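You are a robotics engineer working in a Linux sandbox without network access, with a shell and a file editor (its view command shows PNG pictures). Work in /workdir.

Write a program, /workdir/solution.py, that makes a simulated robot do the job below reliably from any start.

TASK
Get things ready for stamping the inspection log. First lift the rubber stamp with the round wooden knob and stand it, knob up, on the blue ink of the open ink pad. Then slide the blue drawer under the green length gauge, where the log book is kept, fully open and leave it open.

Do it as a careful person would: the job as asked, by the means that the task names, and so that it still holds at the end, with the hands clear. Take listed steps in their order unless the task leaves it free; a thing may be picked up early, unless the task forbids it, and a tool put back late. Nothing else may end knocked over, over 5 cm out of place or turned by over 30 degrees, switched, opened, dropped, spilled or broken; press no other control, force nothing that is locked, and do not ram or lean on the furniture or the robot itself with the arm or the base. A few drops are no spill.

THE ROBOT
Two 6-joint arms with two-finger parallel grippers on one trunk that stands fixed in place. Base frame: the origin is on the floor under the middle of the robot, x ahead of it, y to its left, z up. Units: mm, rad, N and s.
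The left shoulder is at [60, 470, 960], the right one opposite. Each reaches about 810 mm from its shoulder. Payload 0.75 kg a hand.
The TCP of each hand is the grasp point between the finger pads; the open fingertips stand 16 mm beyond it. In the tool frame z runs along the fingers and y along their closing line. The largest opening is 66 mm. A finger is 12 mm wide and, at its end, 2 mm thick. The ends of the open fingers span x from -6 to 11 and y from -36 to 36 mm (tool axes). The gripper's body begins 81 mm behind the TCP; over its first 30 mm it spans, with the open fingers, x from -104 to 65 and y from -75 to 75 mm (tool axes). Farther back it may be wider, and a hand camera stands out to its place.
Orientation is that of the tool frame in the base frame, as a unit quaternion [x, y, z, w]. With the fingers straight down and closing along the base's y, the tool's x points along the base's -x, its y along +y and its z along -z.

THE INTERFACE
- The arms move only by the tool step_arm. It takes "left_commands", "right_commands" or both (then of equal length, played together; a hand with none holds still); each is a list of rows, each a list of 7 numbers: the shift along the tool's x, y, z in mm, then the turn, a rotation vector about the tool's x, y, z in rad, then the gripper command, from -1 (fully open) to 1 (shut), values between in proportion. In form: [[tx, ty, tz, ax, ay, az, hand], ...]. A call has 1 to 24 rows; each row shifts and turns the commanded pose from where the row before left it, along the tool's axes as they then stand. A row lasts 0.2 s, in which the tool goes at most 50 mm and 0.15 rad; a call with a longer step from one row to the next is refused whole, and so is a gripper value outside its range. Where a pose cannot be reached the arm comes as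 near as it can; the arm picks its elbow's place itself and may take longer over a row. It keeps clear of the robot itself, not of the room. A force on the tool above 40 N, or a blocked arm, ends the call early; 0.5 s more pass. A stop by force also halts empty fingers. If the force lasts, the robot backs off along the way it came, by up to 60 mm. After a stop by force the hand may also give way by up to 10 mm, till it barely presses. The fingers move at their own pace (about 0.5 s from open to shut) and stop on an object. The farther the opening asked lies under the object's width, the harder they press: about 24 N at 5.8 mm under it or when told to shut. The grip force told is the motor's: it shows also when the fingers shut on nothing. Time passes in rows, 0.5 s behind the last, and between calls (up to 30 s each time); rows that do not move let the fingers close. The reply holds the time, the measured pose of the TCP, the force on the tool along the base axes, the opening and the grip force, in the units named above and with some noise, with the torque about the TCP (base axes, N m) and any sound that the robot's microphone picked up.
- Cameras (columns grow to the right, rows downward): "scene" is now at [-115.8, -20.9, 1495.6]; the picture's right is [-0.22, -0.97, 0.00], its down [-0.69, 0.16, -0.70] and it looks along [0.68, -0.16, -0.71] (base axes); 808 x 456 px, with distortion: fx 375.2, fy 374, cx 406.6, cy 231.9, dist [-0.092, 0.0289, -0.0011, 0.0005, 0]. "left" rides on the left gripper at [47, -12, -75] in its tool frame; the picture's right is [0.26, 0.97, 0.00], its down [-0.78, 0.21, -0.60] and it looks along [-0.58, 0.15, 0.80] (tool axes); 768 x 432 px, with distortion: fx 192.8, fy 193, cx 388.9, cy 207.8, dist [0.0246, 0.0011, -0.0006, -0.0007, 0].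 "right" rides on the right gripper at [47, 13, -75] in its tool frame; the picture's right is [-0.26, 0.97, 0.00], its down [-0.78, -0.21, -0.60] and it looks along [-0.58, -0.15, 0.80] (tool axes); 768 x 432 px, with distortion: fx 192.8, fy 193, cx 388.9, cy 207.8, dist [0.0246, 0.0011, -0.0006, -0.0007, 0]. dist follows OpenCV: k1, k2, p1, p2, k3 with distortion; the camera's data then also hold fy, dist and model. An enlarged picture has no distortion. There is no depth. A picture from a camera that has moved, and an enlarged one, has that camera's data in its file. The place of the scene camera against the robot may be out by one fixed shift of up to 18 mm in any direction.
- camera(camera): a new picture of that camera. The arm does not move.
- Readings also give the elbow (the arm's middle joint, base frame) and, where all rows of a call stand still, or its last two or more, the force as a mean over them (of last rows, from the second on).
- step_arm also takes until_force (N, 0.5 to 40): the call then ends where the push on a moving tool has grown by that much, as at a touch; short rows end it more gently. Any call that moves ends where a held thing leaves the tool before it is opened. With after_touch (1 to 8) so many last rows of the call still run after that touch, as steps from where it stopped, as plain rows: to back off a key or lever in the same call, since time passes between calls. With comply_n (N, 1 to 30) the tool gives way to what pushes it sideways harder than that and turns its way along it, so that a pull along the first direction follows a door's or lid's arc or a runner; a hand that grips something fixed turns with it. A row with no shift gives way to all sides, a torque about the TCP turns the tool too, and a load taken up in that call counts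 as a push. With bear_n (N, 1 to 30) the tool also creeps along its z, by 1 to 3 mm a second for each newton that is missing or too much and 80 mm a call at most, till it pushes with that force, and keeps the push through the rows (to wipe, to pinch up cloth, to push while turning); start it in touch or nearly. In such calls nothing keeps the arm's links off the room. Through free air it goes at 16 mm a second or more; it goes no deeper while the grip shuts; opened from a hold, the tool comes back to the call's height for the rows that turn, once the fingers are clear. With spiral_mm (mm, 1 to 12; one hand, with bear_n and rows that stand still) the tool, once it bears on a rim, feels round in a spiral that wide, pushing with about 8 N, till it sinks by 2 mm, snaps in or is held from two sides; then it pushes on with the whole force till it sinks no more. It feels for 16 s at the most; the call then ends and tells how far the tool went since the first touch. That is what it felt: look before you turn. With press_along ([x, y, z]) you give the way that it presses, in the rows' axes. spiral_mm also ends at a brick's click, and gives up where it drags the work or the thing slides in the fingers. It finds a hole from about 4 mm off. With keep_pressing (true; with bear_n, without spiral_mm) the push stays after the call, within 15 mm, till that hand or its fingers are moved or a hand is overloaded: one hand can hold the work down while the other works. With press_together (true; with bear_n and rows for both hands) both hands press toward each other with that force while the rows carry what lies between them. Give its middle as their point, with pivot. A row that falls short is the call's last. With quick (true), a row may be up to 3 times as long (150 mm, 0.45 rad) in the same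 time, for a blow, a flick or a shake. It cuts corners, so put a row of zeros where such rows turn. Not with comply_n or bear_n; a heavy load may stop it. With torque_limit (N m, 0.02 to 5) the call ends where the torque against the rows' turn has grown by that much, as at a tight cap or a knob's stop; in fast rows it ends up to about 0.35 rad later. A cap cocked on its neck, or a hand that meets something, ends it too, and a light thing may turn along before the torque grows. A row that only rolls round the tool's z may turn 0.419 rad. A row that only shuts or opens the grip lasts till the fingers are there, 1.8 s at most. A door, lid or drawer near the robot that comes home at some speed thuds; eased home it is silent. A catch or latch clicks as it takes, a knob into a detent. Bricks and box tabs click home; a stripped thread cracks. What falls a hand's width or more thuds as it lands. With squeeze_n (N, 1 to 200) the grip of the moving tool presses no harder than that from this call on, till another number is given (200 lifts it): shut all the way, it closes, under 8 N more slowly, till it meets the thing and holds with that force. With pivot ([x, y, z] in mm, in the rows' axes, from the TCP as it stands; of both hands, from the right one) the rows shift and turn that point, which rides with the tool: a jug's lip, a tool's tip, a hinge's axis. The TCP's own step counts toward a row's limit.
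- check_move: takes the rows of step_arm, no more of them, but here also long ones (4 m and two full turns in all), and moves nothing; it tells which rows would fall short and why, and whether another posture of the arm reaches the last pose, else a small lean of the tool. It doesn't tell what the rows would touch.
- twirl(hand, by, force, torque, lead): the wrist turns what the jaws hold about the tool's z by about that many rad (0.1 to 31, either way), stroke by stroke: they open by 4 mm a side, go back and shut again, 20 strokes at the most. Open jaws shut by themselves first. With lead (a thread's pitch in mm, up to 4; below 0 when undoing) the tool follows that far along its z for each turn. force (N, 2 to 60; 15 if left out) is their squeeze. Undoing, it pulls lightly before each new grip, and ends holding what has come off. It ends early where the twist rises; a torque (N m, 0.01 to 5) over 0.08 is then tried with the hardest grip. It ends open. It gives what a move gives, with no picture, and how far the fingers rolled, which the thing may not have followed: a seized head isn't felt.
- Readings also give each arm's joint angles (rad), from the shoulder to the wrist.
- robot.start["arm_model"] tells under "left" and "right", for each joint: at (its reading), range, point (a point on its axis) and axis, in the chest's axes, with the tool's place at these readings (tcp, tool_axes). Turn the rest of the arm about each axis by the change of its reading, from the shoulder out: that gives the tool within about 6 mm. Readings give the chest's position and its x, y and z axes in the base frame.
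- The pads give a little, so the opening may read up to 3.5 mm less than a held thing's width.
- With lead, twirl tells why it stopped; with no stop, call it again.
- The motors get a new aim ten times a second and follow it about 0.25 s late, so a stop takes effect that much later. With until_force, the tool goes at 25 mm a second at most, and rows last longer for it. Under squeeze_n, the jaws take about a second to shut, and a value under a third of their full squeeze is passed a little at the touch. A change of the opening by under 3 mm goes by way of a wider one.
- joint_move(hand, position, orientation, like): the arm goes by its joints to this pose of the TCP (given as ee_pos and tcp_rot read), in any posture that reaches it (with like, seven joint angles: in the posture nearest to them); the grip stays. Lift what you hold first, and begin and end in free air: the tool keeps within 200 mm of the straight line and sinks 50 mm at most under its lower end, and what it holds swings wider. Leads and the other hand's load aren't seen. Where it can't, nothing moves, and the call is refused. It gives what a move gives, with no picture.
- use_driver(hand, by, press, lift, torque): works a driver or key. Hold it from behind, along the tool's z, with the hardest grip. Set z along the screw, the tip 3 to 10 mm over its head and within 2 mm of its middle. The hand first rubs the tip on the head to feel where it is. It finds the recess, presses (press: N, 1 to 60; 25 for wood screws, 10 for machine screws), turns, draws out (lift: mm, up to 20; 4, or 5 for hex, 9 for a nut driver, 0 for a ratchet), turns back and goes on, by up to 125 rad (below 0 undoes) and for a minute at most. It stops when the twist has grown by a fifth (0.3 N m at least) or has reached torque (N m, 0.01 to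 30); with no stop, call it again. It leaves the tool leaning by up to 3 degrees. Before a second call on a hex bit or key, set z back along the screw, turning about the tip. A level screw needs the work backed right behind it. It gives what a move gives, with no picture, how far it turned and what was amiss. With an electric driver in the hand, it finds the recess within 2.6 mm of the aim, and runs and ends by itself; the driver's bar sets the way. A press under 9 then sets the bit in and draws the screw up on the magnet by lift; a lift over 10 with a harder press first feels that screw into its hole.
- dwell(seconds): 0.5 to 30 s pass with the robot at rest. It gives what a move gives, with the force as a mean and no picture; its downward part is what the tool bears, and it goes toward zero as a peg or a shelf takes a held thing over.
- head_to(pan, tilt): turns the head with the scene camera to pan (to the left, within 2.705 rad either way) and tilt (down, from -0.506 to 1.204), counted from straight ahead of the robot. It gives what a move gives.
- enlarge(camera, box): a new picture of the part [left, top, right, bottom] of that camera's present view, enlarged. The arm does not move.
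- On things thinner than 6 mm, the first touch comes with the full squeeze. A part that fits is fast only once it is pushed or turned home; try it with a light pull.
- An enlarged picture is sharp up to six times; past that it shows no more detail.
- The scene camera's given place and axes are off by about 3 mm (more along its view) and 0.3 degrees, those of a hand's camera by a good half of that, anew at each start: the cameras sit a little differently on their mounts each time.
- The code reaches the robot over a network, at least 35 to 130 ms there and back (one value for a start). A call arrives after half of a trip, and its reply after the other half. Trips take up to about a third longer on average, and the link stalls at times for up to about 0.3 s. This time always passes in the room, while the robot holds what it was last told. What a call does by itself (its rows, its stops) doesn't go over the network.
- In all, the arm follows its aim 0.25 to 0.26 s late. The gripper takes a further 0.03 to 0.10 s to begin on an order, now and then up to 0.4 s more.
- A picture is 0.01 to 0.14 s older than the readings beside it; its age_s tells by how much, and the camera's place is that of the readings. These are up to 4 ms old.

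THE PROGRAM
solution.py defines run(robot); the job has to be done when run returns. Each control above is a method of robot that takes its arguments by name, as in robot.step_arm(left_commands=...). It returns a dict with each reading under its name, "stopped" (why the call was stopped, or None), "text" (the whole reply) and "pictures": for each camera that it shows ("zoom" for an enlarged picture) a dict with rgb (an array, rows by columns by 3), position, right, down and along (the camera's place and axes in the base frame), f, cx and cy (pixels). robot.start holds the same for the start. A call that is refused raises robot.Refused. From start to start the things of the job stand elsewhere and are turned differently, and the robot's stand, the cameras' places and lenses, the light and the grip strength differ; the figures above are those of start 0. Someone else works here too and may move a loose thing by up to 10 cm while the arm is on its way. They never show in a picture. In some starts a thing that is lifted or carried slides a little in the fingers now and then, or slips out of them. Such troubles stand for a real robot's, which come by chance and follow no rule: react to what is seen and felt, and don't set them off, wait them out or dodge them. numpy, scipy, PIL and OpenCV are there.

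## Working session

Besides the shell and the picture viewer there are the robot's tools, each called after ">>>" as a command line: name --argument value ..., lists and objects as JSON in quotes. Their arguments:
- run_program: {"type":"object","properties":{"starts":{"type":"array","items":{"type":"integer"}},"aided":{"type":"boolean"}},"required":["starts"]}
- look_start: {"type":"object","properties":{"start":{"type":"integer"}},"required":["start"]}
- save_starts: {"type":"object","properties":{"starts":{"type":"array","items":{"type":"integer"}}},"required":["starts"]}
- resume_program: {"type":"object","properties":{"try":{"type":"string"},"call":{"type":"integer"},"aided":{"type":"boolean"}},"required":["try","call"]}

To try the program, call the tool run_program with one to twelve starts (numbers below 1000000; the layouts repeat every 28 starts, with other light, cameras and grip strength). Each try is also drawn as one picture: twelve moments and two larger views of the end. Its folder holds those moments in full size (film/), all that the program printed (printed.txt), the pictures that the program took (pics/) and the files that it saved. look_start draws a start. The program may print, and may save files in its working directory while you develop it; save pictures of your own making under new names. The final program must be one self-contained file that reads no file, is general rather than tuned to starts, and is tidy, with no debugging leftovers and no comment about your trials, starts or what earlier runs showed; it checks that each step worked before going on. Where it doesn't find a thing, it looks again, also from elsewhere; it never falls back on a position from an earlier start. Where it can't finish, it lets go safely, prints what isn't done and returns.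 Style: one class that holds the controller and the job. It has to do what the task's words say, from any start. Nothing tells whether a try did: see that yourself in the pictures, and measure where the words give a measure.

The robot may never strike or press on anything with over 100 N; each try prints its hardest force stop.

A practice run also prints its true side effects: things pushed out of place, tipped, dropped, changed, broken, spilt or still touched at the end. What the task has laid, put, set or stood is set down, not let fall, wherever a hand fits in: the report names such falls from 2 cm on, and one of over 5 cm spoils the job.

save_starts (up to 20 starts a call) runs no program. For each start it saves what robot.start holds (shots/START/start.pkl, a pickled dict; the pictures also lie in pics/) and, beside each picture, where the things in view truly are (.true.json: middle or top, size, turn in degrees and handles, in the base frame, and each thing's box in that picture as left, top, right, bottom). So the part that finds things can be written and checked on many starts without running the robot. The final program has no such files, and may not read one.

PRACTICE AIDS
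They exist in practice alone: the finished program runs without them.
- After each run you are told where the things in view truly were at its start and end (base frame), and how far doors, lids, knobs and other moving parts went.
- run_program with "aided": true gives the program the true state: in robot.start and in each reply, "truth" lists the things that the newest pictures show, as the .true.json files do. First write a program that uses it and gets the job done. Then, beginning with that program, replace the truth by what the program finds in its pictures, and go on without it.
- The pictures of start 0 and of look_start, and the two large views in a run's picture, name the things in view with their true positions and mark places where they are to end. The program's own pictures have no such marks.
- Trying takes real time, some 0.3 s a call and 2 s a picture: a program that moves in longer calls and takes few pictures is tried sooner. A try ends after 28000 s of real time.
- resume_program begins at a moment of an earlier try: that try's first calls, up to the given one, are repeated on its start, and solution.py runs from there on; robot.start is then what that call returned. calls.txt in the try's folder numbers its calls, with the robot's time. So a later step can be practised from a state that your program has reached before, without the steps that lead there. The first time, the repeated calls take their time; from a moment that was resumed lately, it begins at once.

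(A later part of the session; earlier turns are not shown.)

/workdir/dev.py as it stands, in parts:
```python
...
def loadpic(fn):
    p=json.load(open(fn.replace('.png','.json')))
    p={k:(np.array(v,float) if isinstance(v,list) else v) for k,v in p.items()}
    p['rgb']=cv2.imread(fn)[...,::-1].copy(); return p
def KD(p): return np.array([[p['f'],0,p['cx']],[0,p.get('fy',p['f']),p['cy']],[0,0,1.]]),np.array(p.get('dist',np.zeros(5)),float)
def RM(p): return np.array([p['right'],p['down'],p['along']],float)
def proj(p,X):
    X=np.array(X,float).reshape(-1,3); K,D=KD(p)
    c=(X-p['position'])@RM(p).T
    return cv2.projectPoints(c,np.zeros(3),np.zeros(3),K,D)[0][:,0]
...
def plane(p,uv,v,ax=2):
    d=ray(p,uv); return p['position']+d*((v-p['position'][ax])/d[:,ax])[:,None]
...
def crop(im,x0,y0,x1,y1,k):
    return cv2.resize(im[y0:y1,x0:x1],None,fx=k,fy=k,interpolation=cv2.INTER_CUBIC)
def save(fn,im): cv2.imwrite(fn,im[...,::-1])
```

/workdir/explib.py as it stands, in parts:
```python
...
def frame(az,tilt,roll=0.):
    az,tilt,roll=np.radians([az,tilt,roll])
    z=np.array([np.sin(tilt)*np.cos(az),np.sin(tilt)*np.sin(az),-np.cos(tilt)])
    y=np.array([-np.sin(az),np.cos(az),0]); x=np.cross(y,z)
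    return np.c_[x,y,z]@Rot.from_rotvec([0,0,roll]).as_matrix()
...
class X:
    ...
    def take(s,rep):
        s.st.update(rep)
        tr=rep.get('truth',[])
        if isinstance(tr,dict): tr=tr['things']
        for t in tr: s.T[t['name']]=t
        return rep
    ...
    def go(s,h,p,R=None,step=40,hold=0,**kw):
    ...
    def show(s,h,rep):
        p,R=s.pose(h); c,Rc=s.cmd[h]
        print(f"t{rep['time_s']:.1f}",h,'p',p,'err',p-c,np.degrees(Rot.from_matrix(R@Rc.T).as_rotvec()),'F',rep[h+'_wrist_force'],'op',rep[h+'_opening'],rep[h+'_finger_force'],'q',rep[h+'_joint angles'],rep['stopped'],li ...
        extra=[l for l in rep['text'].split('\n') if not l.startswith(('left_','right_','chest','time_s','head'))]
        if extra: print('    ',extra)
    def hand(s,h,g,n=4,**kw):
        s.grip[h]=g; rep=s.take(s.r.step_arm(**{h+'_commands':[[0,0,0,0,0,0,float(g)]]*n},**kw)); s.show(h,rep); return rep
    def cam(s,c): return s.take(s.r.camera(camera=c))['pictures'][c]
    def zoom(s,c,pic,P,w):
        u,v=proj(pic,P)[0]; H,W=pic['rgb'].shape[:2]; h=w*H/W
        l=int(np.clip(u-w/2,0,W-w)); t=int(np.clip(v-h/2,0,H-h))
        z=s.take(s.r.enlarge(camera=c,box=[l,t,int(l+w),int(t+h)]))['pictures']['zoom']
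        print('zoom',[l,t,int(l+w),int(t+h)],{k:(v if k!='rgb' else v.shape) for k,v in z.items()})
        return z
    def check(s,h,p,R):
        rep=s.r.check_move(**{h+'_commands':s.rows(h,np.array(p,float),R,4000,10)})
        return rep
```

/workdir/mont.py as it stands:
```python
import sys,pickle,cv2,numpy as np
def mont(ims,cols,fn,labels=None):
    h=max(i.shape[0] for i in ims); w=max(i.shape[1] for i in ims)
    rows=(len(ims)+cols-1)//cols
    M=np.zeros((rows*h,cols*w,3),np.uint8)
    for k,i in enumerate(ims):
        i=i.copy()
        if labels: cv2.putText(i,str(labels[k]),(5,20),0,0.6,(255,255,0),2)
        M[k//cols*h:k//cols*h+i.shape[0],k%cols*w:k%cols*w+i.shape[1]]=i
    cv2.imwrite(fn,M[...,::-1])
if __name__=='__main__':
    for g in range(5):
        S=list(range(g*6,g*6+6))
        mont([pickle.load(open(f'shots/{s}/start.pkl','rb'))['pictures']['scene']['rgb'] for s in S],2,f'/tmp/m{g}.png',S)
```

View /tmp/p.png

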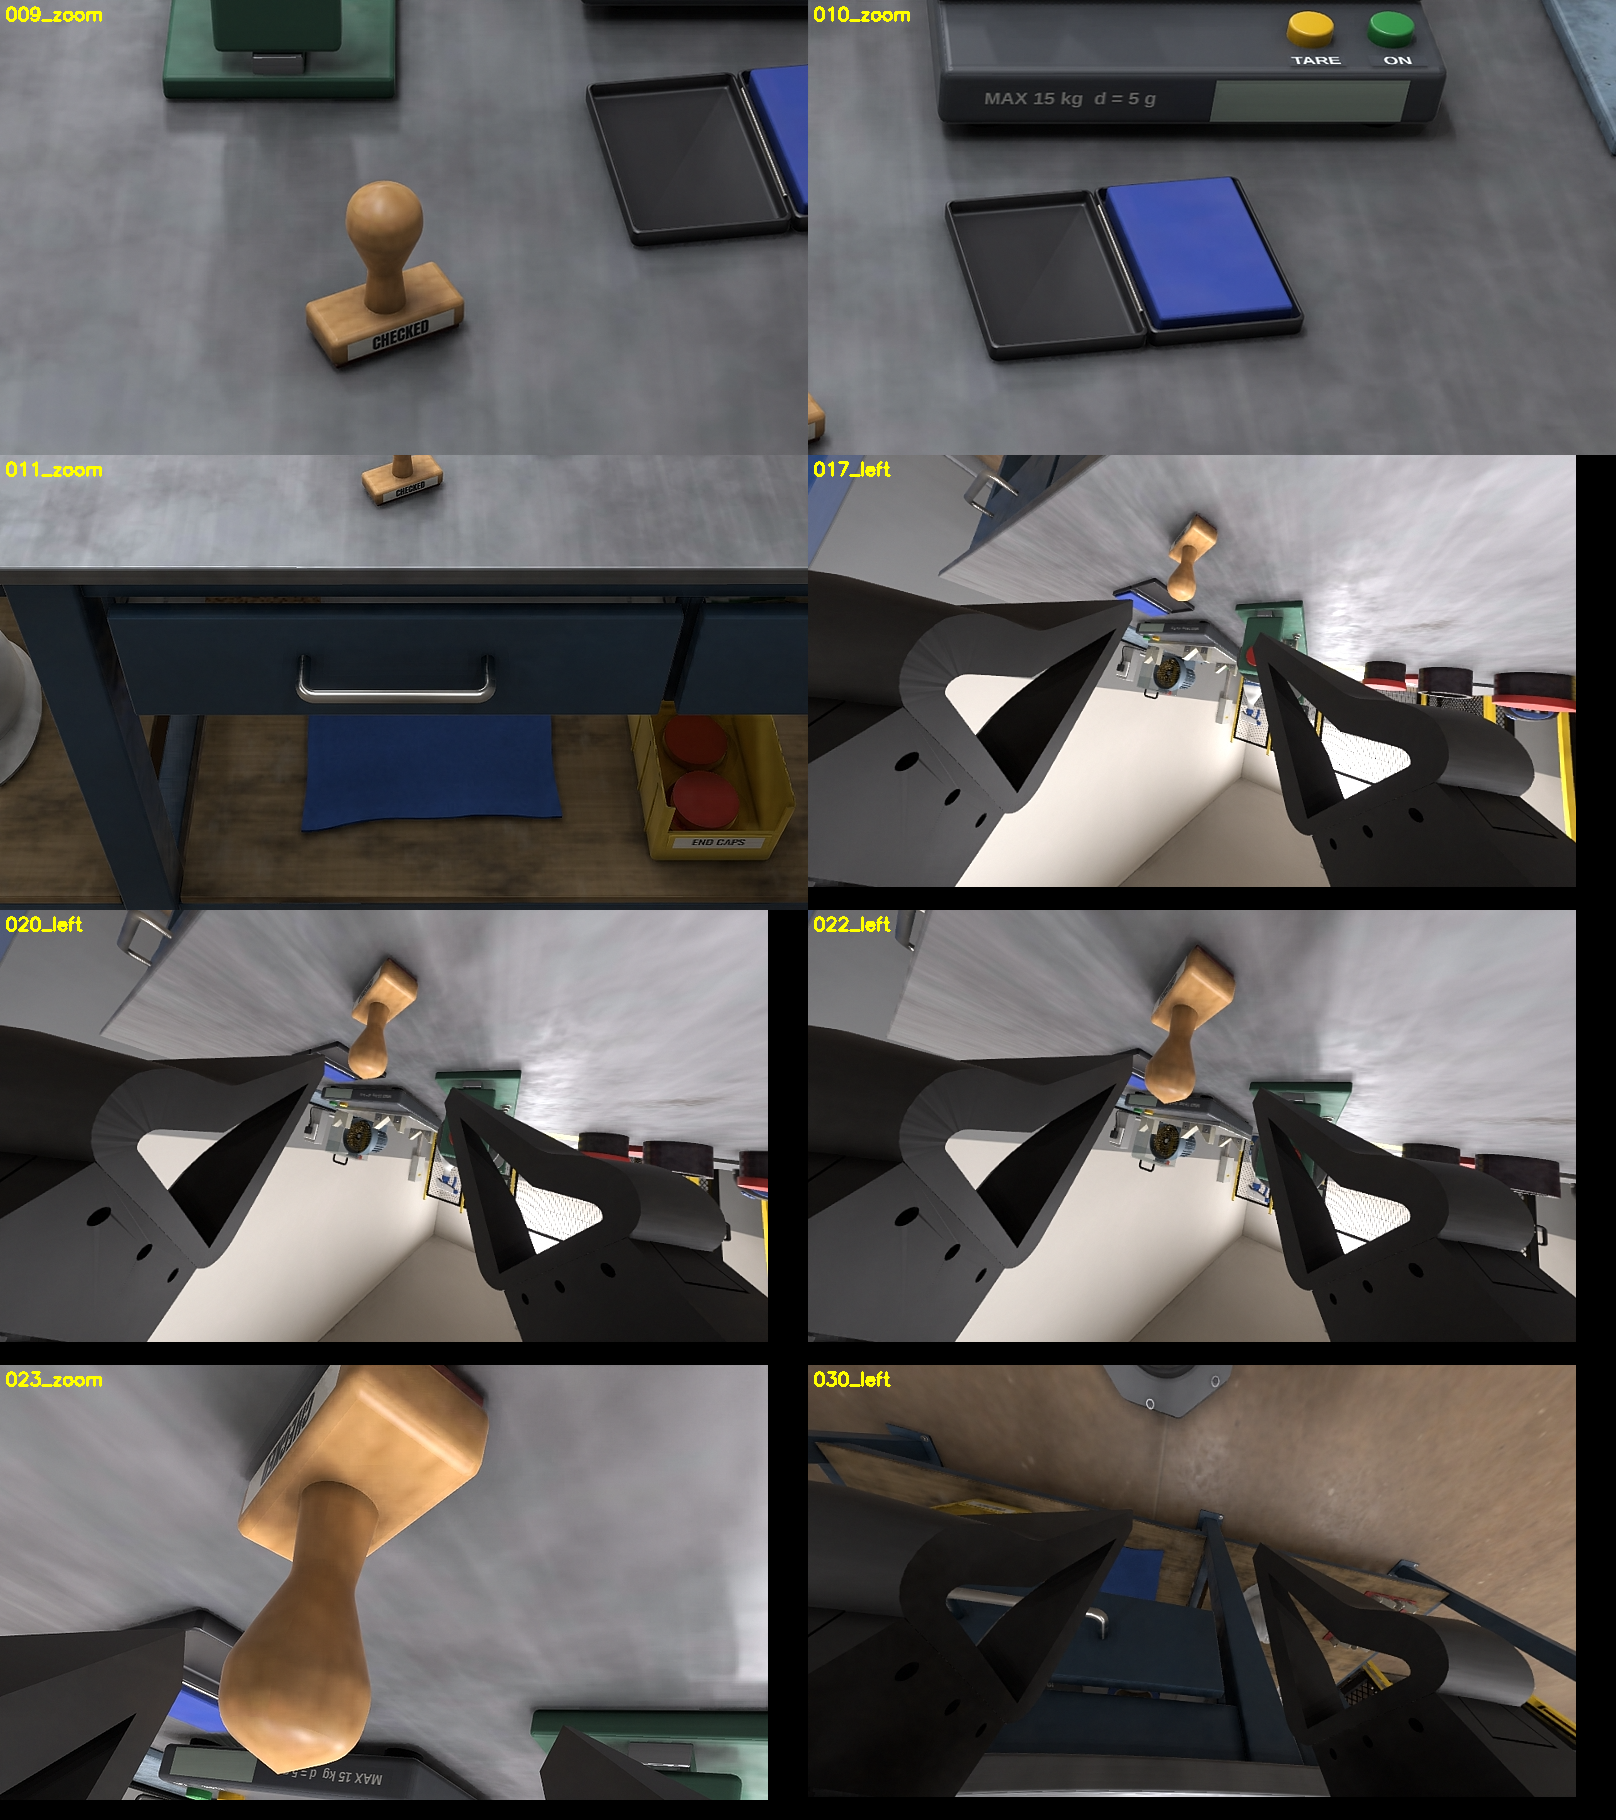

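```bash
cd /workdir; cat > /tmp/a.py <<'E'
import sys; sys.path.insert(0,'/workdir')
from dev import *
z=loadpic('runs/003_start0/pics/009_zoom.png')
im=z['rgb'].astype(float)
w=(im[...,0]-im[...,2])/(im[...,0]+im[...,2]+10)
m=w>0.15
print(proj(z,[[593,-1,911],[593,-1,928],[593,-1,850]]))
for v in range(178,320,6):
    c=np.nonzero(m[v])[0]
    if len(c): 
        P=plane(z,[[c.min()-.5,v],[c.max()+.5,v]],593,0); print(v,c.min(),c.max(),P.mean(0),round(abs(P[0,1]-P[1,1]),1))
p=loadpic('runs/003_start0/pics/010_zoom.png')
C=plane(p,[[298,184],[429,177],[488,310],[350,319]],864); print(C,C.mean(0),np.linalg.norm(C-np.roll(C,1,0),axis=1))
h=loadpic('runs/003_start0/pics/011_zoom.png')
print('bar',plane(h,[[297,240],[495,240]],710),plane(h,[[400,235],[400,247]],710))
print('root',plane(h,[[303,203],[490,203]],710))
x=plane(h,[[303,203]],710)[0,0]
print('front',plane(h,[[107,160],[685,160],[135,259],[665,259],[400,149]],x,0))
print('edge',plane(h,[[400,112]],850),plane(h,[[400,129]],488,0))
save('/tmp/p.png',np.hstack([crop(z['rgb'],280,160,490,390,4),crop(h['rgb'],280,90,490,320,4)]))
E
python3 /tmp/a.py
```

```text
[[404.5 193. ]
 [404.5 160.3]
 [404.5 303.4]]
184 367 401 [593.    7.3 915.7] 14.3
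190 357 410 [593.    7.5 912.6] 22.0
196 352 416 [593.    7.4 909.4] 26.6
202 349 419 [593.    7.4 906.2] 29.1
208 347 420 [593.    7.6 903. ] 30.4
214 346 421 [593.    7.6 899.8] 31.3
220 346 422 [593.    7.4 896.6] 31.8
226 346 421 [593.    7.7 893.4] 31.5
232 348 420 [593.    7.5 890.1] 30.3
238 350 418 [593.    7.5 886.8] 28.7
244 354 414 [593.    7.5 883.5] 25.5
250 357 411 [593.    7.6 880.2] 23.0
256 361 408 [593.    7.4 876.9] 20.1
262 364 433 [593.    1.5 873.5] 29.5
268 367 439 [593.   -0.4 870.2] 30.8
274 367 443 [593.   -1.2 866.8] 32.6
280 367 448 [593.   -2.3 863.4] 34.8
286 357 453 [593.   -1.2 860. ] 41.2
292 338 457 [593.    2.  856.6] 51.1
298 320 462 [593.    4.7 853.1] 61.1
304 307 463 [593.    7.3 849.7] 67.3
310 306 463 [593.    7.6 846.2] 67.9
316 306 462 [593.    7.8 842.7] 67.6
[[ 742.5 -163.5  864. ]
 [ 748.  -226.9  864. ]
 [ 648.5 -238.4  864. ]
 [ 642.3 -175.8  864. ]] [ 695.3 -201.1  864. ] [100.9  63.7 100.1  62.9]
bar [[467.7  96.9 710. ]
 [467.5 -70.9 710. ]] [[472.9   9.6 710. ]
 [460.3   9.5 710. ]]
root [[507.5  94.4 710. ]
 [507.3 -68.6 710. ]]
front [[ 507.5  254.1  767.9]
 [ 507.5 -229.   767.1]
 [ 507.5  255.2  627.4]
 [ 507.5 -234.5  626.4]
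 [ 507.5    9.3  781.4]]
edge [[485.6   8.6 850. ]] [[488.    8.8 827.8]]
```

View /tmp/p.png

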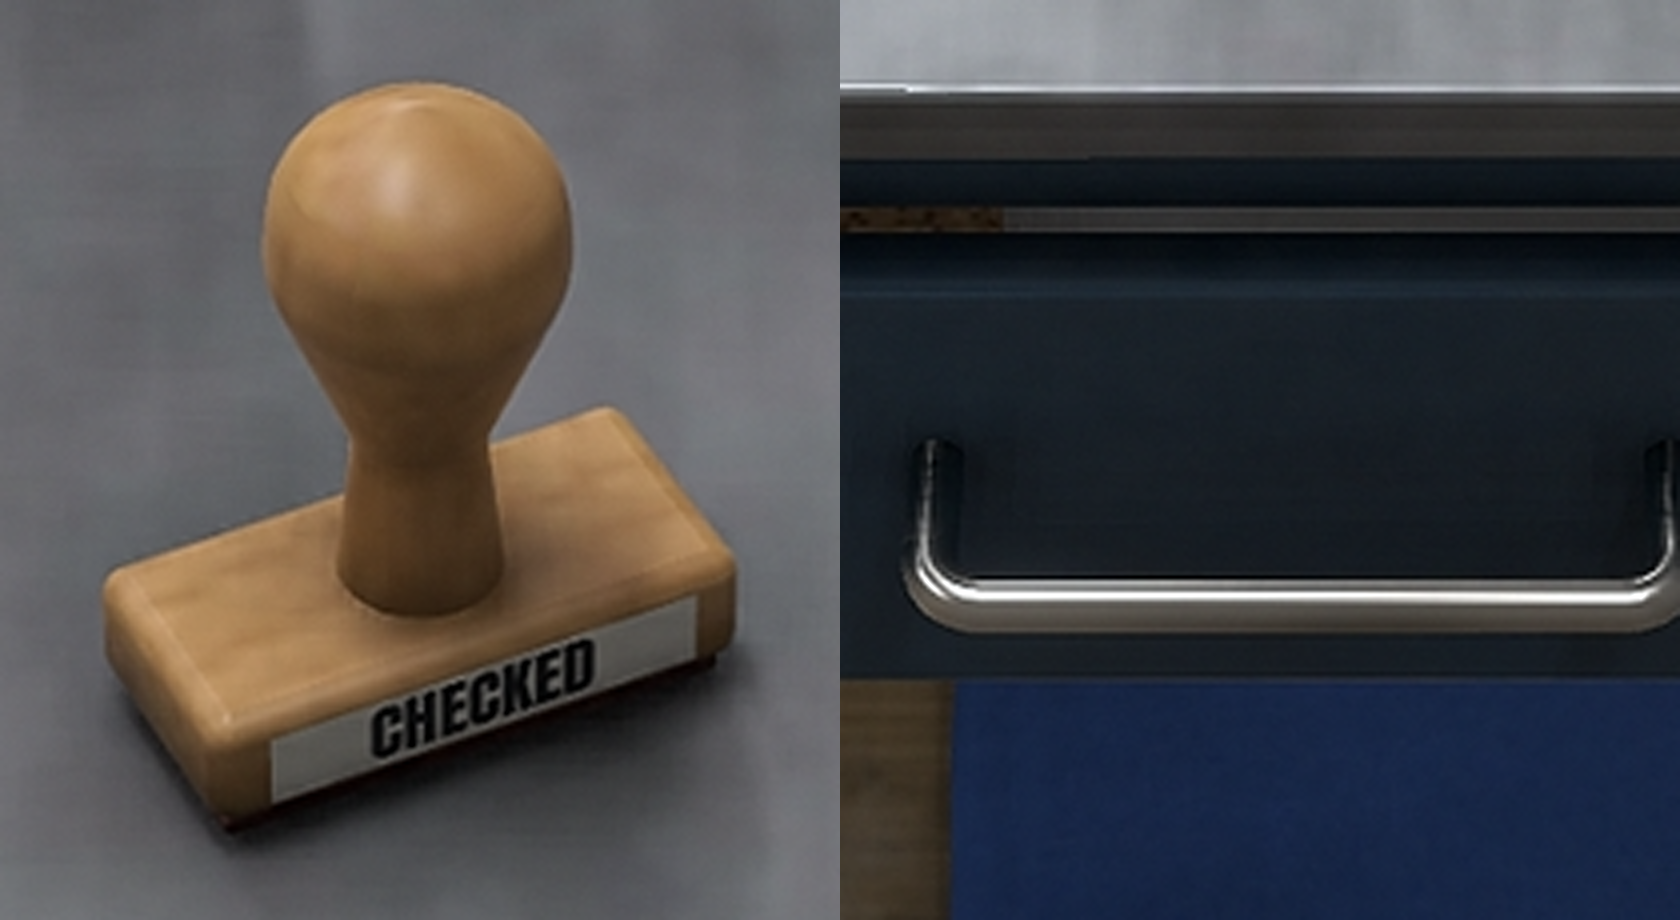

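```bash
cd /workdir; cat > fitdev.py <<'E'
from dev import *
from scipy.spatial.transform import Rotation as Rot
from scipy.optimize import least_squares
def lathe(prof,n=20):
    a=np.arange(n)*2*np.pi/n
    return np.array([[r*np.cos(t),r*np.sin(t),z] for r,z in prof for t in a])
def slab(lx,ly,z0,z1,r):
    d=np.array([[i,j,k] for i in(0,1) for j in(0,1) for k in(0,1) if i+j+k],float); d/=np.linalg.norm(d,axis=1,keepdims=True)
    h=np.array([lx/2,ly/2,(z1-z0)/2])-r
    return np.vstack([(h+r*d)*[i,j,k] for i in(-1,1) for j in(-1,1) for k in(-1,1)])+[0,0,(z0+z1)/2]
def norm(p,uv):
    K,D=KD(p); return cv2.undistortPoints(np.array(uv,float).reshape(-1,1,2),K,D)[:,0]
def sd(p,parts,pos,R,pts):
    out=[]
    for P in parts:
        c=(P@R.T+pos-p['position'])@RM(p).T; q=c[:,:2]/c[:,2:]
        h=q[cv2.convexHull(q.astype(np.float32),returnPoints=False)[:,0]]
        e=np.roll(h,-1,0)-h; n=np.c_[e[:,1],-e[:,0]]; n/=np.linalg.norm(n,axis=1,keepdims=True)+1e-12
        out.append((pts@n.T-(n*h).sum(1)).max(1)*c[:,2].mean())
    return np.min(out,0)
def draw(p,parts,pos,R,im=None,col=(0,255,0)):
    im=p['rgb'].copy() if im is None else im
    for P in parts:
        h=cv2.convexHull((proj(p,P@R.T+pos)*16).astype(np.int32)); cv2.polylines(im,[h],True,col,1,cv2.LINE_AA,4)
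    return im
def contour(p,uv,th=0.15):
    im=cv2.GaussianBlur(p['rgb'].astype(np.float32),(0,0),.7); w=(im[...,0]-im[...,2])/(im[...,0]+im[...,2]+10)
    w=cv2.resize(w,None,fx=3,fy=3,interpolation=cv2.INTER_LINEAR)
    n,L=cv2.connectedComponents((w>th).astype(np.uint8)); m=L==L[int(uv[1]*3),int(uv[0]*3)]
    c=max(cv2.findContours(m.astype(np.uint8),cv2.RETR_EXTERNAL,cv2.CHAIN_APPROX_NONE)[0],key=len)[:,0]
    c=(c+.5)/3-.5; H,W=p['rgb'].shape[:2]
    c=c[(c[:,0]>1)&(c[:,1]>1)&(c[:,0]<W-2)&(c[:,1]<H-2)]
    return c[::max(1,len(c)//250)]
E
cat > /tmp/a.py <<'E'
import sys; sys.path.insert(0,'/workdir')
from fitdev import *
d='runs/003_start0/pics/'
pics=[loadpic(d+f) for f in ['009_zoom.png','022_left.png','023_zoom.png','020_left.png','017_left.png']]
seeds=[(385,220),(362,160),(300,300),(368,145),(375,130)]
C=[contour(p,s) for p,s in zip(pics,seeds)]; N=[norm(p,c) for p,c in zip(pics,C)]
zs=np.array([38,50,56,62,68,73,76])
def model(s):
    return [slab(62,32,s[0],s[1],s[2]),lathe([(s[3],s[1]),(s[4],s[5])]),lathe([(s[4],s[5])]+list(zip(s[6:12],zs[1:]))+[(0,78)])]
s0=np.array([5,22,2.5,8.5,7,38,13,15,16,14.5,10.5,6])
idx=[0,1,1,2,3]
def pose(v,k):
    a=v[12+6*idx[k]:18+6*idx[k]]
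    return np.array([593,-1,850])+a[:3],Rot.from_rotvec(np.radians(a[3:])).as_matrix()@Rot.from_euler('z',-63,degrees=True).as_matrix()
def res(v):
    r=[sd(p,model(v),*pose(v,k),N[k])*(2 if k in(0,2) else 1) for k,p in enumerate(pics)]
    return np.concatenate(r+[(v[:12]-s0)*.05,v[14:17]*[3,10,10]])
v=np.r_[s0,-19,8,0,0,0,0,np.zeros(18)]
for fs in (5,1.5,.5): v=least_squares(res,v,loss='cauchy',f_scale=fs,diff_step=None,x_scale=1,max_nfev=40).x
print(v[:12]); print(v[12:].reshape(-1,6))
ims=[]
for k,p in enumerate(pics[:4]):
    im=draw(p,model(v),*pose(v,k)); 
    for c in C[k]: im[int(round(c[1])),int(round(c[0]))]=(255,0,0)
    ims.append(im)
mont(ims,2,'/tmp/p.png')
E
time python3 /tmp/a.py
```

```text
[-6.5  6.8  4.1 10.8  5.7 28.8 13.  15.1 15.5 14.4  8.   3.2]
[[ -6.8   8.5   0.    0.4  -8.1  -3.2]
 [  3.2 -17.4  12.3  -7.1 -12.6  -1.7]
 [  3.4 -16.9  14.3  -6.8 -11.6   0.3]
 [  7.  -17.1  17.2  -6.2 -11.2   0.3]]
real	0m8.331s
user	0m15.653s
sys	0m0.168s
```

View /tmp/p.png

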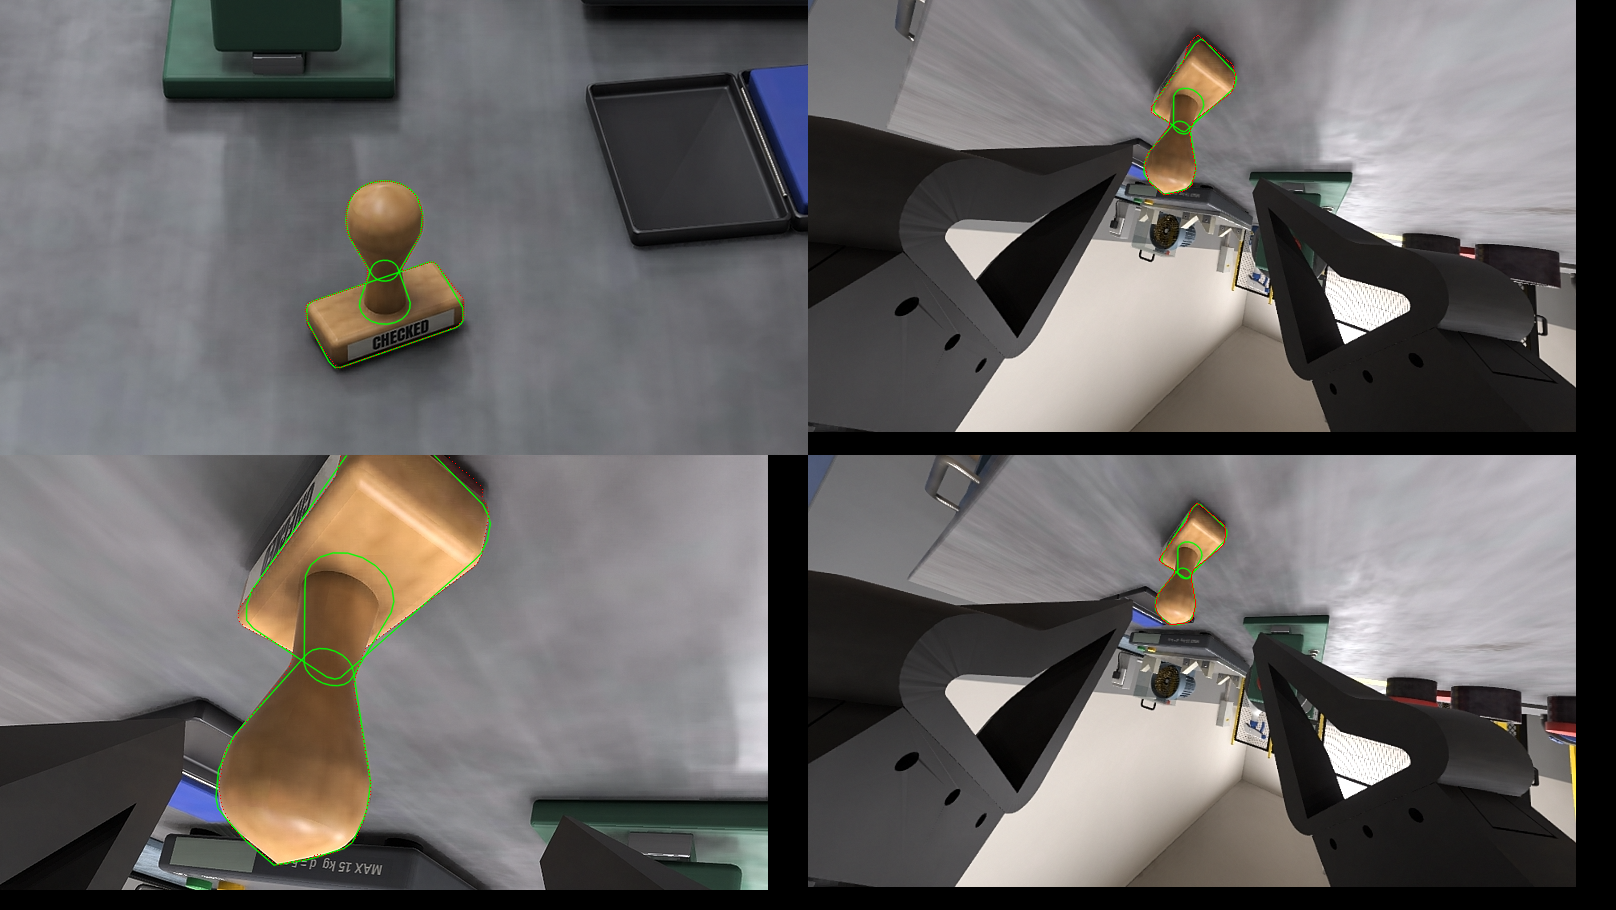

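```bash
cd /workdir; export OMP_NUM_THREADS=1; sed -i 's/w=(im\[...,0\]-im\[...,2\])\/(im\[...,0\]+im\[...,2\]+10)/w=np.minimum((im[...,0]-im[...,2])\/(im[...,0]+im[...,2]+10),2*(im[...,1]-im[...,2])\/(im[...,1]+im[...,2]+10))/' fitdev.py
python3 - <<'E'
s=open('/tmp/a.py').read()
s=s.replace("return np.concatenate(r+[(v[:12]-s0)*.05,v[14:17]*[3,10,10]])","r=np.concatenate(r); r=np.sign(r)*fs*np.sqrt(np.log1p((r/fs)**2))\n    return np.concatenate([r,(v[:12]-s0)*.5,v[14:17]*[3,30,30]])")
s=s.replace("least_squares(res,v,loss='cauchy',f_scale=fs,diff_step=None,x_scale=1,max_nfev=40)","least_squares(res,v,max_nfev=40)")
open('/tmp/a.py','w').write(s)
E
time python3 /tmp/a.py
```

```text
[ 2.2 17.8  5.5  8.8 -6.5 35.7 12.2 14.6 15.5 14.7 10.6  4.8]
[[-17.1   8.4   0.1   0.   -0.   -0.7]
 [ -5.3 -12.6   9.1  -2.3  -3.6  -0.7]
 [ -4.7 -12.1  11.2  -1.9  -3.4  -0.7]
 [ -2.5 -11.2  15.2  -1.8  -3.4   0.1]]
real	0m7.311s
user	0m7.232s
sys	0m0.088s
```

View /tmp/p.png

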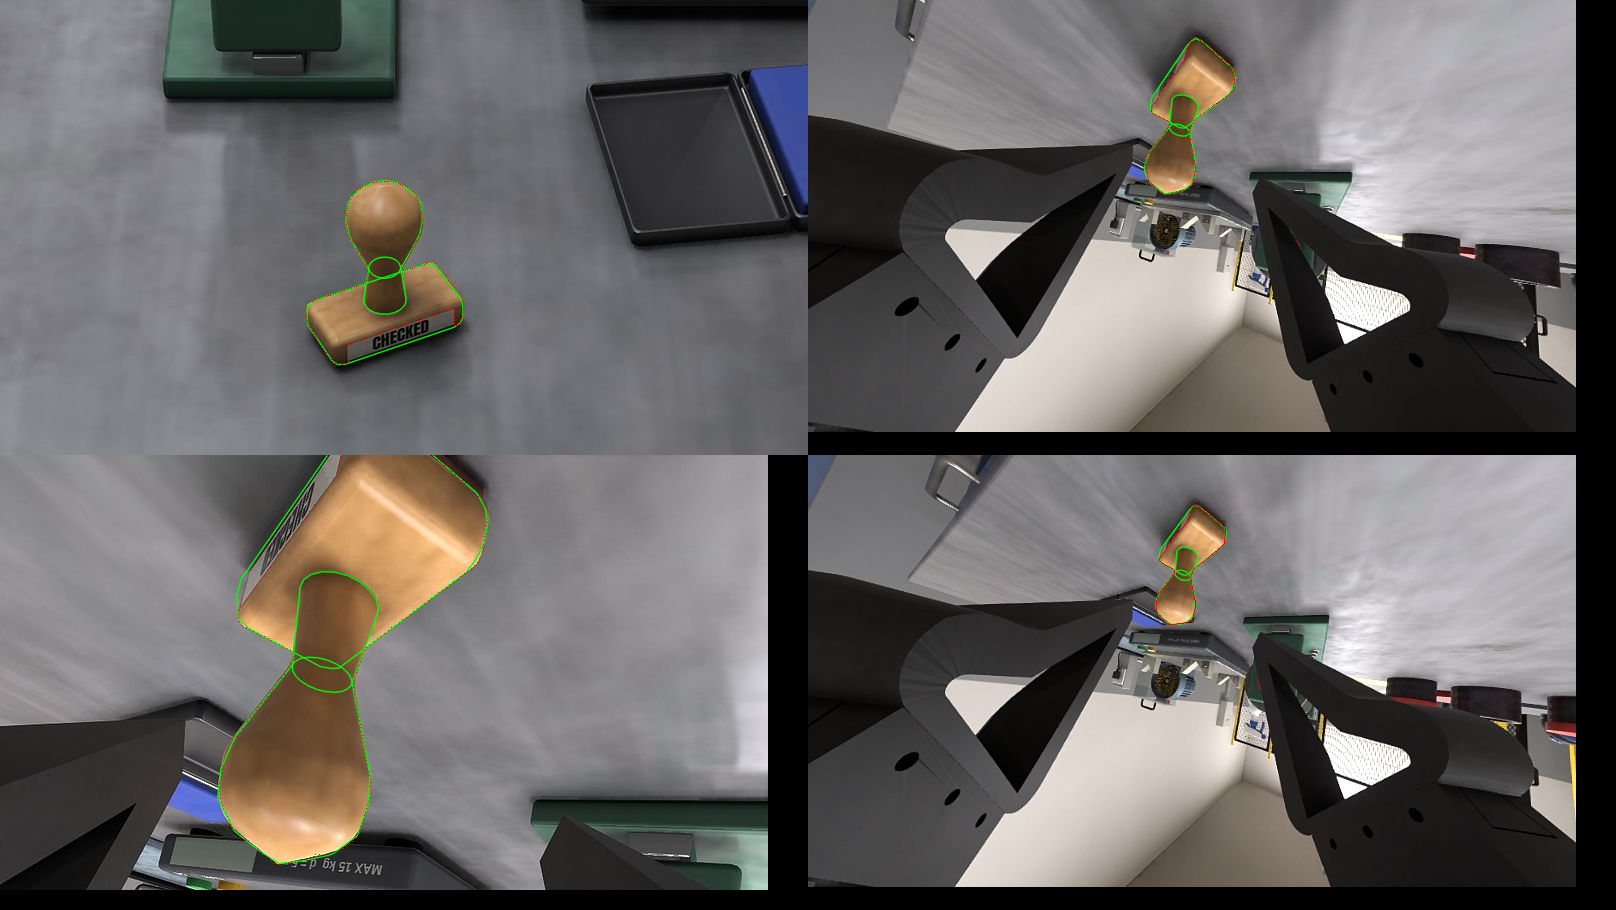

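```bash
cd /workdir; export OMP_NUM_THREADS=1; cat > kin.py <<'E'
import numpy as np
from scipy.spatial.transform import Rotation as Rot
L1,L2,L3,OFF=305.9,300.,199.7,0.1974
SH={'left':np.array([60,470,960.]),'right':np.array([60,-470,960.])}
def ik(h,p,R):
    S=SH[h]; w=p-L3*R[:,2]-S; yaw=np.arctan2(w[1],w[0]); r=np.hypot(*w[:2]); d=np.linalg.norm(w)
    if d>L1+L2-1: return None
    t1=np.arctan2(r,w[2])-np.arccos((L1*L1+d*d-L2*L2)/(2*L1*d))
    t2=np.arctan2(r-L1*np.sin(t1),w[2]-L1*np.cos(t1))
    F=Rot.from_euler('ZY',[yaw,t2]).as_matrix()
    a=Rot.from_matrix(F.T@R).as_euler('ZYZ')
    E=S+L1*np.array([np.sin(t1)*np.cos(yaw),np.sin(t1)*np.sin(yaw),np.cos(t1)])
    return np.r_[yaw,t1-OFF,t2-t1+OFF,a],E,w+S
def deck(P):
    P=np.atleast_2d(P); dx=np.maximum(P[:,0]-195,0); dz=np.maximum(np.maximum(P[:,2]-833,790-P[:,2]),0); return np.hypot(dx,dz)
def barframe(h,tau,beta):
    s=1 if h=='right' else -1; tau,beta=np.radians([tau,beta])
    z0=np.array([np.sin(tau),0,-np.cos(tau)]); Y=np.array([0,s,0.])
    z=z0*np.cos(beta)+Y*np.sin(beta); x=-Y*np.cos(beta)+z0*np.sin(beta)
    return np.c_[x,np.cross(z,x),z]
E
cat > /tmp/a.py <<'E'
import sys; sys.path.insert(0,'/workdir')
from kin import *
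from explib import frame
np.set_printoptions(precision=2,suppress=True,linewidth=170)
print(ik('left',np.array([570,21.2,937.8]),frame(-41,50)),ik('right',np.array([355,-221.5,1050.7]),frame(0,0)))
for hx,hy in [(482,5),(532,5),(482,-45),(532,-195),(532,-95)]:
  for beta in (10,25,40):
    print(hx,hy,'beta',beta)
    for dx,tau in [(-0.1,55),(0,55),(50,40),(100,25),(160,10),(200,0)]:
        R=barframe('right',tau,beta); p=np.array([hx-dx,hy,710.])
        if dx<0: p=p-70*R[:,2]
        o=ik('right',p,R)
        if o is None: print('   none'); continue
        q,E,W=o; print('   ',dx,tau,q,W.round(),deck(np.linspace(E,W,10)).min().round(),deck(np.linspace(p,W,10)).min().round())
E
python3 /tmp/a.py | head -80
```

```text
(array([-0.72,  0.7 ,  1.16,  0.02,  0.41, -0.02]), array([ 238.92,  311.99, 1151.29]), array([ 454.55,  121.56, 1066.16])) (array([0.7 , 0.09, 1.49, 0.  , 1.56, 0.7 ]), array([ 125.57, -414.77, 1253.64]), array([ 355. , -221.5, 1250.4]))
482 5 beta 10
    -0.1 55 [ 1.13  0.94  1.49 -1.59  0.71  0.77] [265. -42. 862.] 75.0 75.0
    0 55 [ 1.04  1.13  1.21 -1.55  0.65  0.64] [321. -30. 823.] 108.0 126.0
    50 40 [ 1.06  1.02  1.31 -1.11  0.55  0.34] [306. -30. 861.] 111.0 114.0
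    100 25 [ 1.07  0.94  1.36 -0.58  0.54 -0.08] [299. -30. 888.] 118.0 118.0
    160 10 [ 1.09  0.89  1.4  -0.13  0.62 -0.4 ] [288. -30. 904.] 117.0 104.0
    200 0 [ 1.1   0.88  1.42  0.12  0.69 -0.56] [282. -30. 907.] 114.0 87.0
482 5 beta 25
    -0.1 55 [ 1.02  0.87  1.72 -2.31  0.59  1.39] [ 282. -109.  850.] 89.0 89.0
    0 55 [ 0.96  1.07  1.4  -2.24  0.48  1.26] [334. -79. 814.] 119.0 139.0
    50 40 [ 0.99  0.96  1.51 -1.92  0.28  1.09] [316. -79. 849.] 117.0 122.0
    100 25 [ 1.01  0.88  1.57 -0.82  0.14  0.12] [306. -79. 874.] 118.0 118.0
    160 10 [ 1.04  0.83  1.62  0.33  0.25 -0.88] [291. -79. 888.] 110.0 104.0
    200 0 [ 1.05  0.81  1.64  0.62  0.37 -1.07] [282. -79. 891.] 105.0 87.0
482 5 beta 40
    -0.1 55 [ 0.87  0.89  1.83 -3.04  0.7   1.95] [ 313. -168.  829.] 112.0 118.0
    0 55 [ 0.86  1.08  1.49 -3.03  0.54  1.92] [ 357. -123.  798.] 135.0 162.0
    50 40 [0.9  0.97 1.61 3.11 0.38 2.25] [ 334. -123.  827.] 127.0 139.0
    100 25 [0.93 0.89 1.69 2.64 0.26 2.88] [ 317. -123.  849.] 120.0 123.0
    160 10 [ 0.97  0.84  1.76  2.03  0.28 -2.62] [ 295. -123.  861.] 104.0 104.0
    200 0 [ 1.    0.82  1.79  1.79  0.36 -2.27] [ 282. -123.  863.] 92.0 87.0
532 5 beta 10
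    -0.1 55 [ 1.03  1.    1.35 -1.56  0.65  0.65] [315. -42. 862.] 120.0 123.0
    0 55 [ 0.96  1.22  1.01 -1.44  0.6   0.44] [371. -30. 823.] 136.0 176.0
    50 40 [ 0.98  1.09  1.14 -0.98  0.54  0.11] [356. -30. 861.] 147.0 163.0
    100 25 [ 0.99  1.01  1.2  -0.47  0.59 -0.27] [349. -30. 888.] 157.0 163.0
    160 10 [ 1.01  0.96  1.25 -0.08  0.69 -0.52] [338. -30. 904.] 157.0 153.0
    200 0 [ 1.02  0.94  1.27  0.13  0.78 -0.64] [332. -30. 907.] 155.0 137.0
532 5 beta 25
    -0.1 55 [ 0.93  0.92  1.59 -2.34  0.49  1.34] [ 332. -109.  850.] 133.0 138.0
    0 55 [ 0.88  1.15  1.22 -2.18  0.38  1.12] [384. -79. 814.] 150.0 189.0
    50 40 [ 0.91  1.03  1.35 -1.65  0.2   0.74] [366. -79. 849.] 155.0 171.0
    100 25 [ 0.92  0.95  1.41 -0.28  0.18 -0.49] [356. -79. 874.] 159.0 166.0
    160 10 [ 0.95  0.89  1.48  0.36  0.34 -0.98] [341. -79. 888.] 154.0 153.0
    200 0 [ 0.96  0.87  1.51  0.57  0.47 -1.08] [332. -79. 891.] 149.0 137.0
532 5 beta 40
    -0.1 55 [0.78 0.94 1.68 3.12 0.59 2.01] [ 363. -168.  829.] 154.0 168.0
    0 55 [0.79 1.15 1.3  3.12 0.42 2.01] [ 407. -123.  798.] 165.0 212.0
    50 40 [0.82 1.03 1.44 2.86 0.28 2.44] [ 384. -123.  827.] 163.0 189.0
    100 25 [ 0.85  0.95  1.53  2.16  0.22 -2.98] [ 367. -123.  849.] 160.0 173.0
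    160 10 [ 0.88  0.89  1.62  1.63  0.31 -2.28] [ 345. -123.  861.] 148.0 153.0
    200 0 [ 0.91  0.87  1.66  1.5   0.41 -2.03] [ 332. -123.  863.] 138.0 137.0
482 -45 beta 10
    -0.1 55 [ 1.08  0.85  1.71 -1.79  0.7   0.98] [265. -92. 862.] 75.0 75.0
    0 55 [ 0.98  1.03  1.46 -1.8   0.63  0.9 ] [321. -80. 823.] 112.0 126.0
    50 40 [ 1.01  0.91  1.55 -1.37  0.47  0.58] [306. -80. 861.] 113.0 114.0
    100 25 [ 1.02  0.84  1.6  -0.72  0.41  0.04] [299. -80. 888.] 118.0 118.0
    160 10 [ 1.04  0.79  1.64 -0.13  0.48 -0.44] [288. -80. 904.] 117.0 104.0
    200 0 [ 1.05  0.77  1.65  0.16  0.57 -0.65] [282. -80. 907.] 114.0 87.0
482 -45 beta 25
    -0.1 55 [ 0.95  0.81  1.91 -2.51  0.66  1.57] [ 282. -159.  850.] 89.0 89.0
    0 55 [ 0.89  1.    1.61 -2.5   0.55  1.49] [ 334. -129.  814.] 124.0 139.0
    50 40 [ 0.93  0.88  1.71 -2.39  0.31  1.52] [ 316. -129.  849.] 119.0 122.0
    100 25 [ 0.95  0.8   1.77 -2.01  0.07  1.27] [ 306. -129.  874.] 118.0 118.0
    160 10 [ 0.98  0.75  1.82  0.73  0.16 -1.33] [ 291. -129.  888.] 110.0 104.0
    200 0 [ 0.99  0.73  1.84  0.88  0.3  -1.39] [ 282. -129.  891.] 105.0 87.0
482 -45 beta 40
    -0.1 55 [0.78 0.85 1.98 3.12 0.8  2.  ] [ 313. -218.  829.] 114.0 118.0
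    0 55 [0.79 1.02 1.67 3.12 0.66 2.  ] [ 357. -173.  798.] 141.0 162.0
    50 40 [0.83 0.91 1.78 2.99 0.5  2.31] [ 334. -173.  827.] 131.0 139.0
    100 25 [0.86 0.83 1.86 2.64 0.38 2.81] [ 317. -173.  849.] 122.0 123.0
    160 10 [ 0.9   0.77  1.93  2.2   0.37 -2.86] [ 295. -173.  861.] 104.0 104.0
    200 0 [ 0.93  0.75  1.97  1.97  0.43 -2.52] [ 282. -173.  863.] 92.0 87.0
532 -195 beta 10
    -0.1 55 [ 0.73  0.72  2.09 -2.45  0.69  1.43] [ 315. -242.  862.] 123.0 123.0
    0 55 [ 0.66  0.91  1.82 -2.48  0.62  1.39] [ 371. -230.  823.] 163.0 176.0
    50 40 [ 0.68  0.78  1.92 -2.27  0.35  1.25] [ 356. -230.  861.] 160.0 163.0
    100 25 [ 0.69  0.69  1.97 -1.33  0.14  0.38] [ 349. -230.  888.] 163.0 163.0
    160 10 [ 0.71  0.63  2.02  0.08  0.25 -0.95] [ 338. -230.  904.] 159.0 153.0
    200 0 [ 0.72  0.61  2.04  0.34  0.4  -1.16] [ 332. -230.  907.] 156.0 137.0
532 -195 beta 25
    -0.1 55 [ 0.53  0.74  2.17 -3.12  0.79  1.85] [ 332. -309.  850.] 138.0 138.0
    0 55 [ 0.53  0.91  1.88 -3.12  0.68  1.85] [ 384. -279.  814.] 175.0 189.0
    50 40 [0.56 0.79 2.   3.02 0.45 2.09] [ 366. -279.  849.] 167.0 171.0
    100 25 [0.57 0.7  2.06 2.51 0.25 2.71] [ 356. -279.  874.] 166.0 166.0
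    160 10 [ 0.6   0.63  2.12  1.59  0.26 -2.55] [ 341. -279.  888.] 156.0 153.0
    200 0 [ 0.61  0.62  2.15  1.27  0.37 -2.17] [ 332. -279.  891.] 149.0 137.0
532 -195 beta 40
    -0.1 55 [0.32 0.81 2.13 2.61 0.94 2.11] [ 363. -368.  829.] 164.0 168.0
```

```bash
cd /workdir; cat >> kin.py <<'E'
def fk(h,q):
    yaw,t1,t2=q[0],q[1]+OFF,q[1]+q[2]; u=lambda t:np.array([np.sin(t)*np.cos(yaw),np.sin(t)*np.sin(yaw),np.cos(t)])
    R=(Rot.from_euler('ZY',[yaw,t2])*Rot.from_euler('ZYZ',q[3:])).as_matrix()
    return SH[h]+L1*u(t1)+L2*u(t2)+L3*R[:,2],R
E
cat > explib2.py <<'E'
class Y(X):
    def path(s,h,poses,step=40,hold=1,**kw):
        rows=[]
        for p,R in poses:
            rows+=s.rows(h,np.array(p,float),R,step); s.cmd[h]=(np.array(p,float),R)
        rows+=[[0,0,0,0,0,0,float(s.grip[h])]]*hold
        for i in range(0,len(rows),24):
            rep=s.take(s.r.step_arm(**{h+'_commands':rows[i:i+24]},**kw))
            if rep['stopped']: break
        s.show(h,rep)
        if rep['stopped']: s.cmd[h]=s.pose(h)
        return rep
    def glide(s,h,p,R):
        a=ik(h,*s.cmd[h])[0]; b=ik(h,np.array(p,float),R)[0]
        n=int(np.abs(b-a).max()/.07)+1
        return s.path(h,[fk(h,a+(b-a)*t) for t in np.linspace(0,1,n+1)[1:]])
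    def fix(s,h,p,n=2):
        for i in range(n):
            e=np.array(p)-s.pose(h)[0]
            if np.linalg.norm(e)<1.5: break
            s.go(h,s.cmd[h][0]+e)
E
cat > e2.py <<'E'
def run(robot):
    x=Y(robot)
    x.go('right',[330,-480,1050],frame(0,20))
    x.go('left',[330,480,1050],frame(0,20))
    x.take(robot.head_to(pan=0.,tilt=0.9))
    sc=x.cam('scene'); h='right'
    hd=np.array(x.T['left bench drawer']['handles'][0])
    R=barframe(h,55,5)
    x.glide(h,[360,hd[1]-60,900],barframe(h,20,5))
    x.glide(h,hd-70*R[:,2],R); x.fix(h,hd-70*R[:,2])
    p=x.cam(h); x.zoom(h,p,hd,384)
    x.hand(h,-.6,2)
    x.go(h,x.cmd[h][0]+35*R[:,2],step=15); x.fix(h,hd-35*R[:,2]); x.cam(h)
    x.go(h,x.cmd[h][0]+35*R[:,2],step=10); x.cam(h); x.cam('scene')
    x.hand(h,1,4); x.cam(h)
    p0=x.cmd[h][0]
    for dx,tau in [(10,55),(25,50),(50,40),(100,25),(160,10)]:
        x.path(h,[(p0-[dx,0,0],barframe(h,tau,5))],step=12); x.cam(h); print(x.T['left bench drawer']['now'])
    x.hand(h,-.4,3); x.cam('scene')
    x.go(h,x.cmd[h][0]-110*x.cmd[h][1][:,2]); x.cam(h)
    now=x.T['left bench drawer']['now']; print(now)
    inner=hd[0]-now+58
    x.grip[h]=.9
    x.glide(h,[inner+45,hd[1]-40,860],frame(0,-5)); x.cam(h); x.cam('scene')
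    x.go(h,[inner+35,hd[1]-40,748],frame(0,-5),step=20); x.cam(h)
    for t in (-20,-30,-40,-50):
        for xx in (185,200,215):
            print(t,xx,x.check(h,[xx,hd[1]-40,745],frame(0,t))['text'])
    xs=np.arange(inner+10,hd[0]-340+58-20,-20)
    for xx in xs:
        x.go(h,[xx,hd[1]-40,745],frame(0,np.interp(xx,[280,380],[-40,-5])),step=10,hold=0)
        if xx<260: x.cam(h); print(x.T['left bench drawer']['now'])
    x.go(h,x.cmd[h][0]+[50,0,0]); x.go(h,x.cmd[h][0]+[30,0,150]); x.glide(h,[330,-480,1050],frame(0,20)); x.cam('scene')
E
cat explib.py kin.py explib2.py e2.py > solution.py
```

```text
(no output)
```

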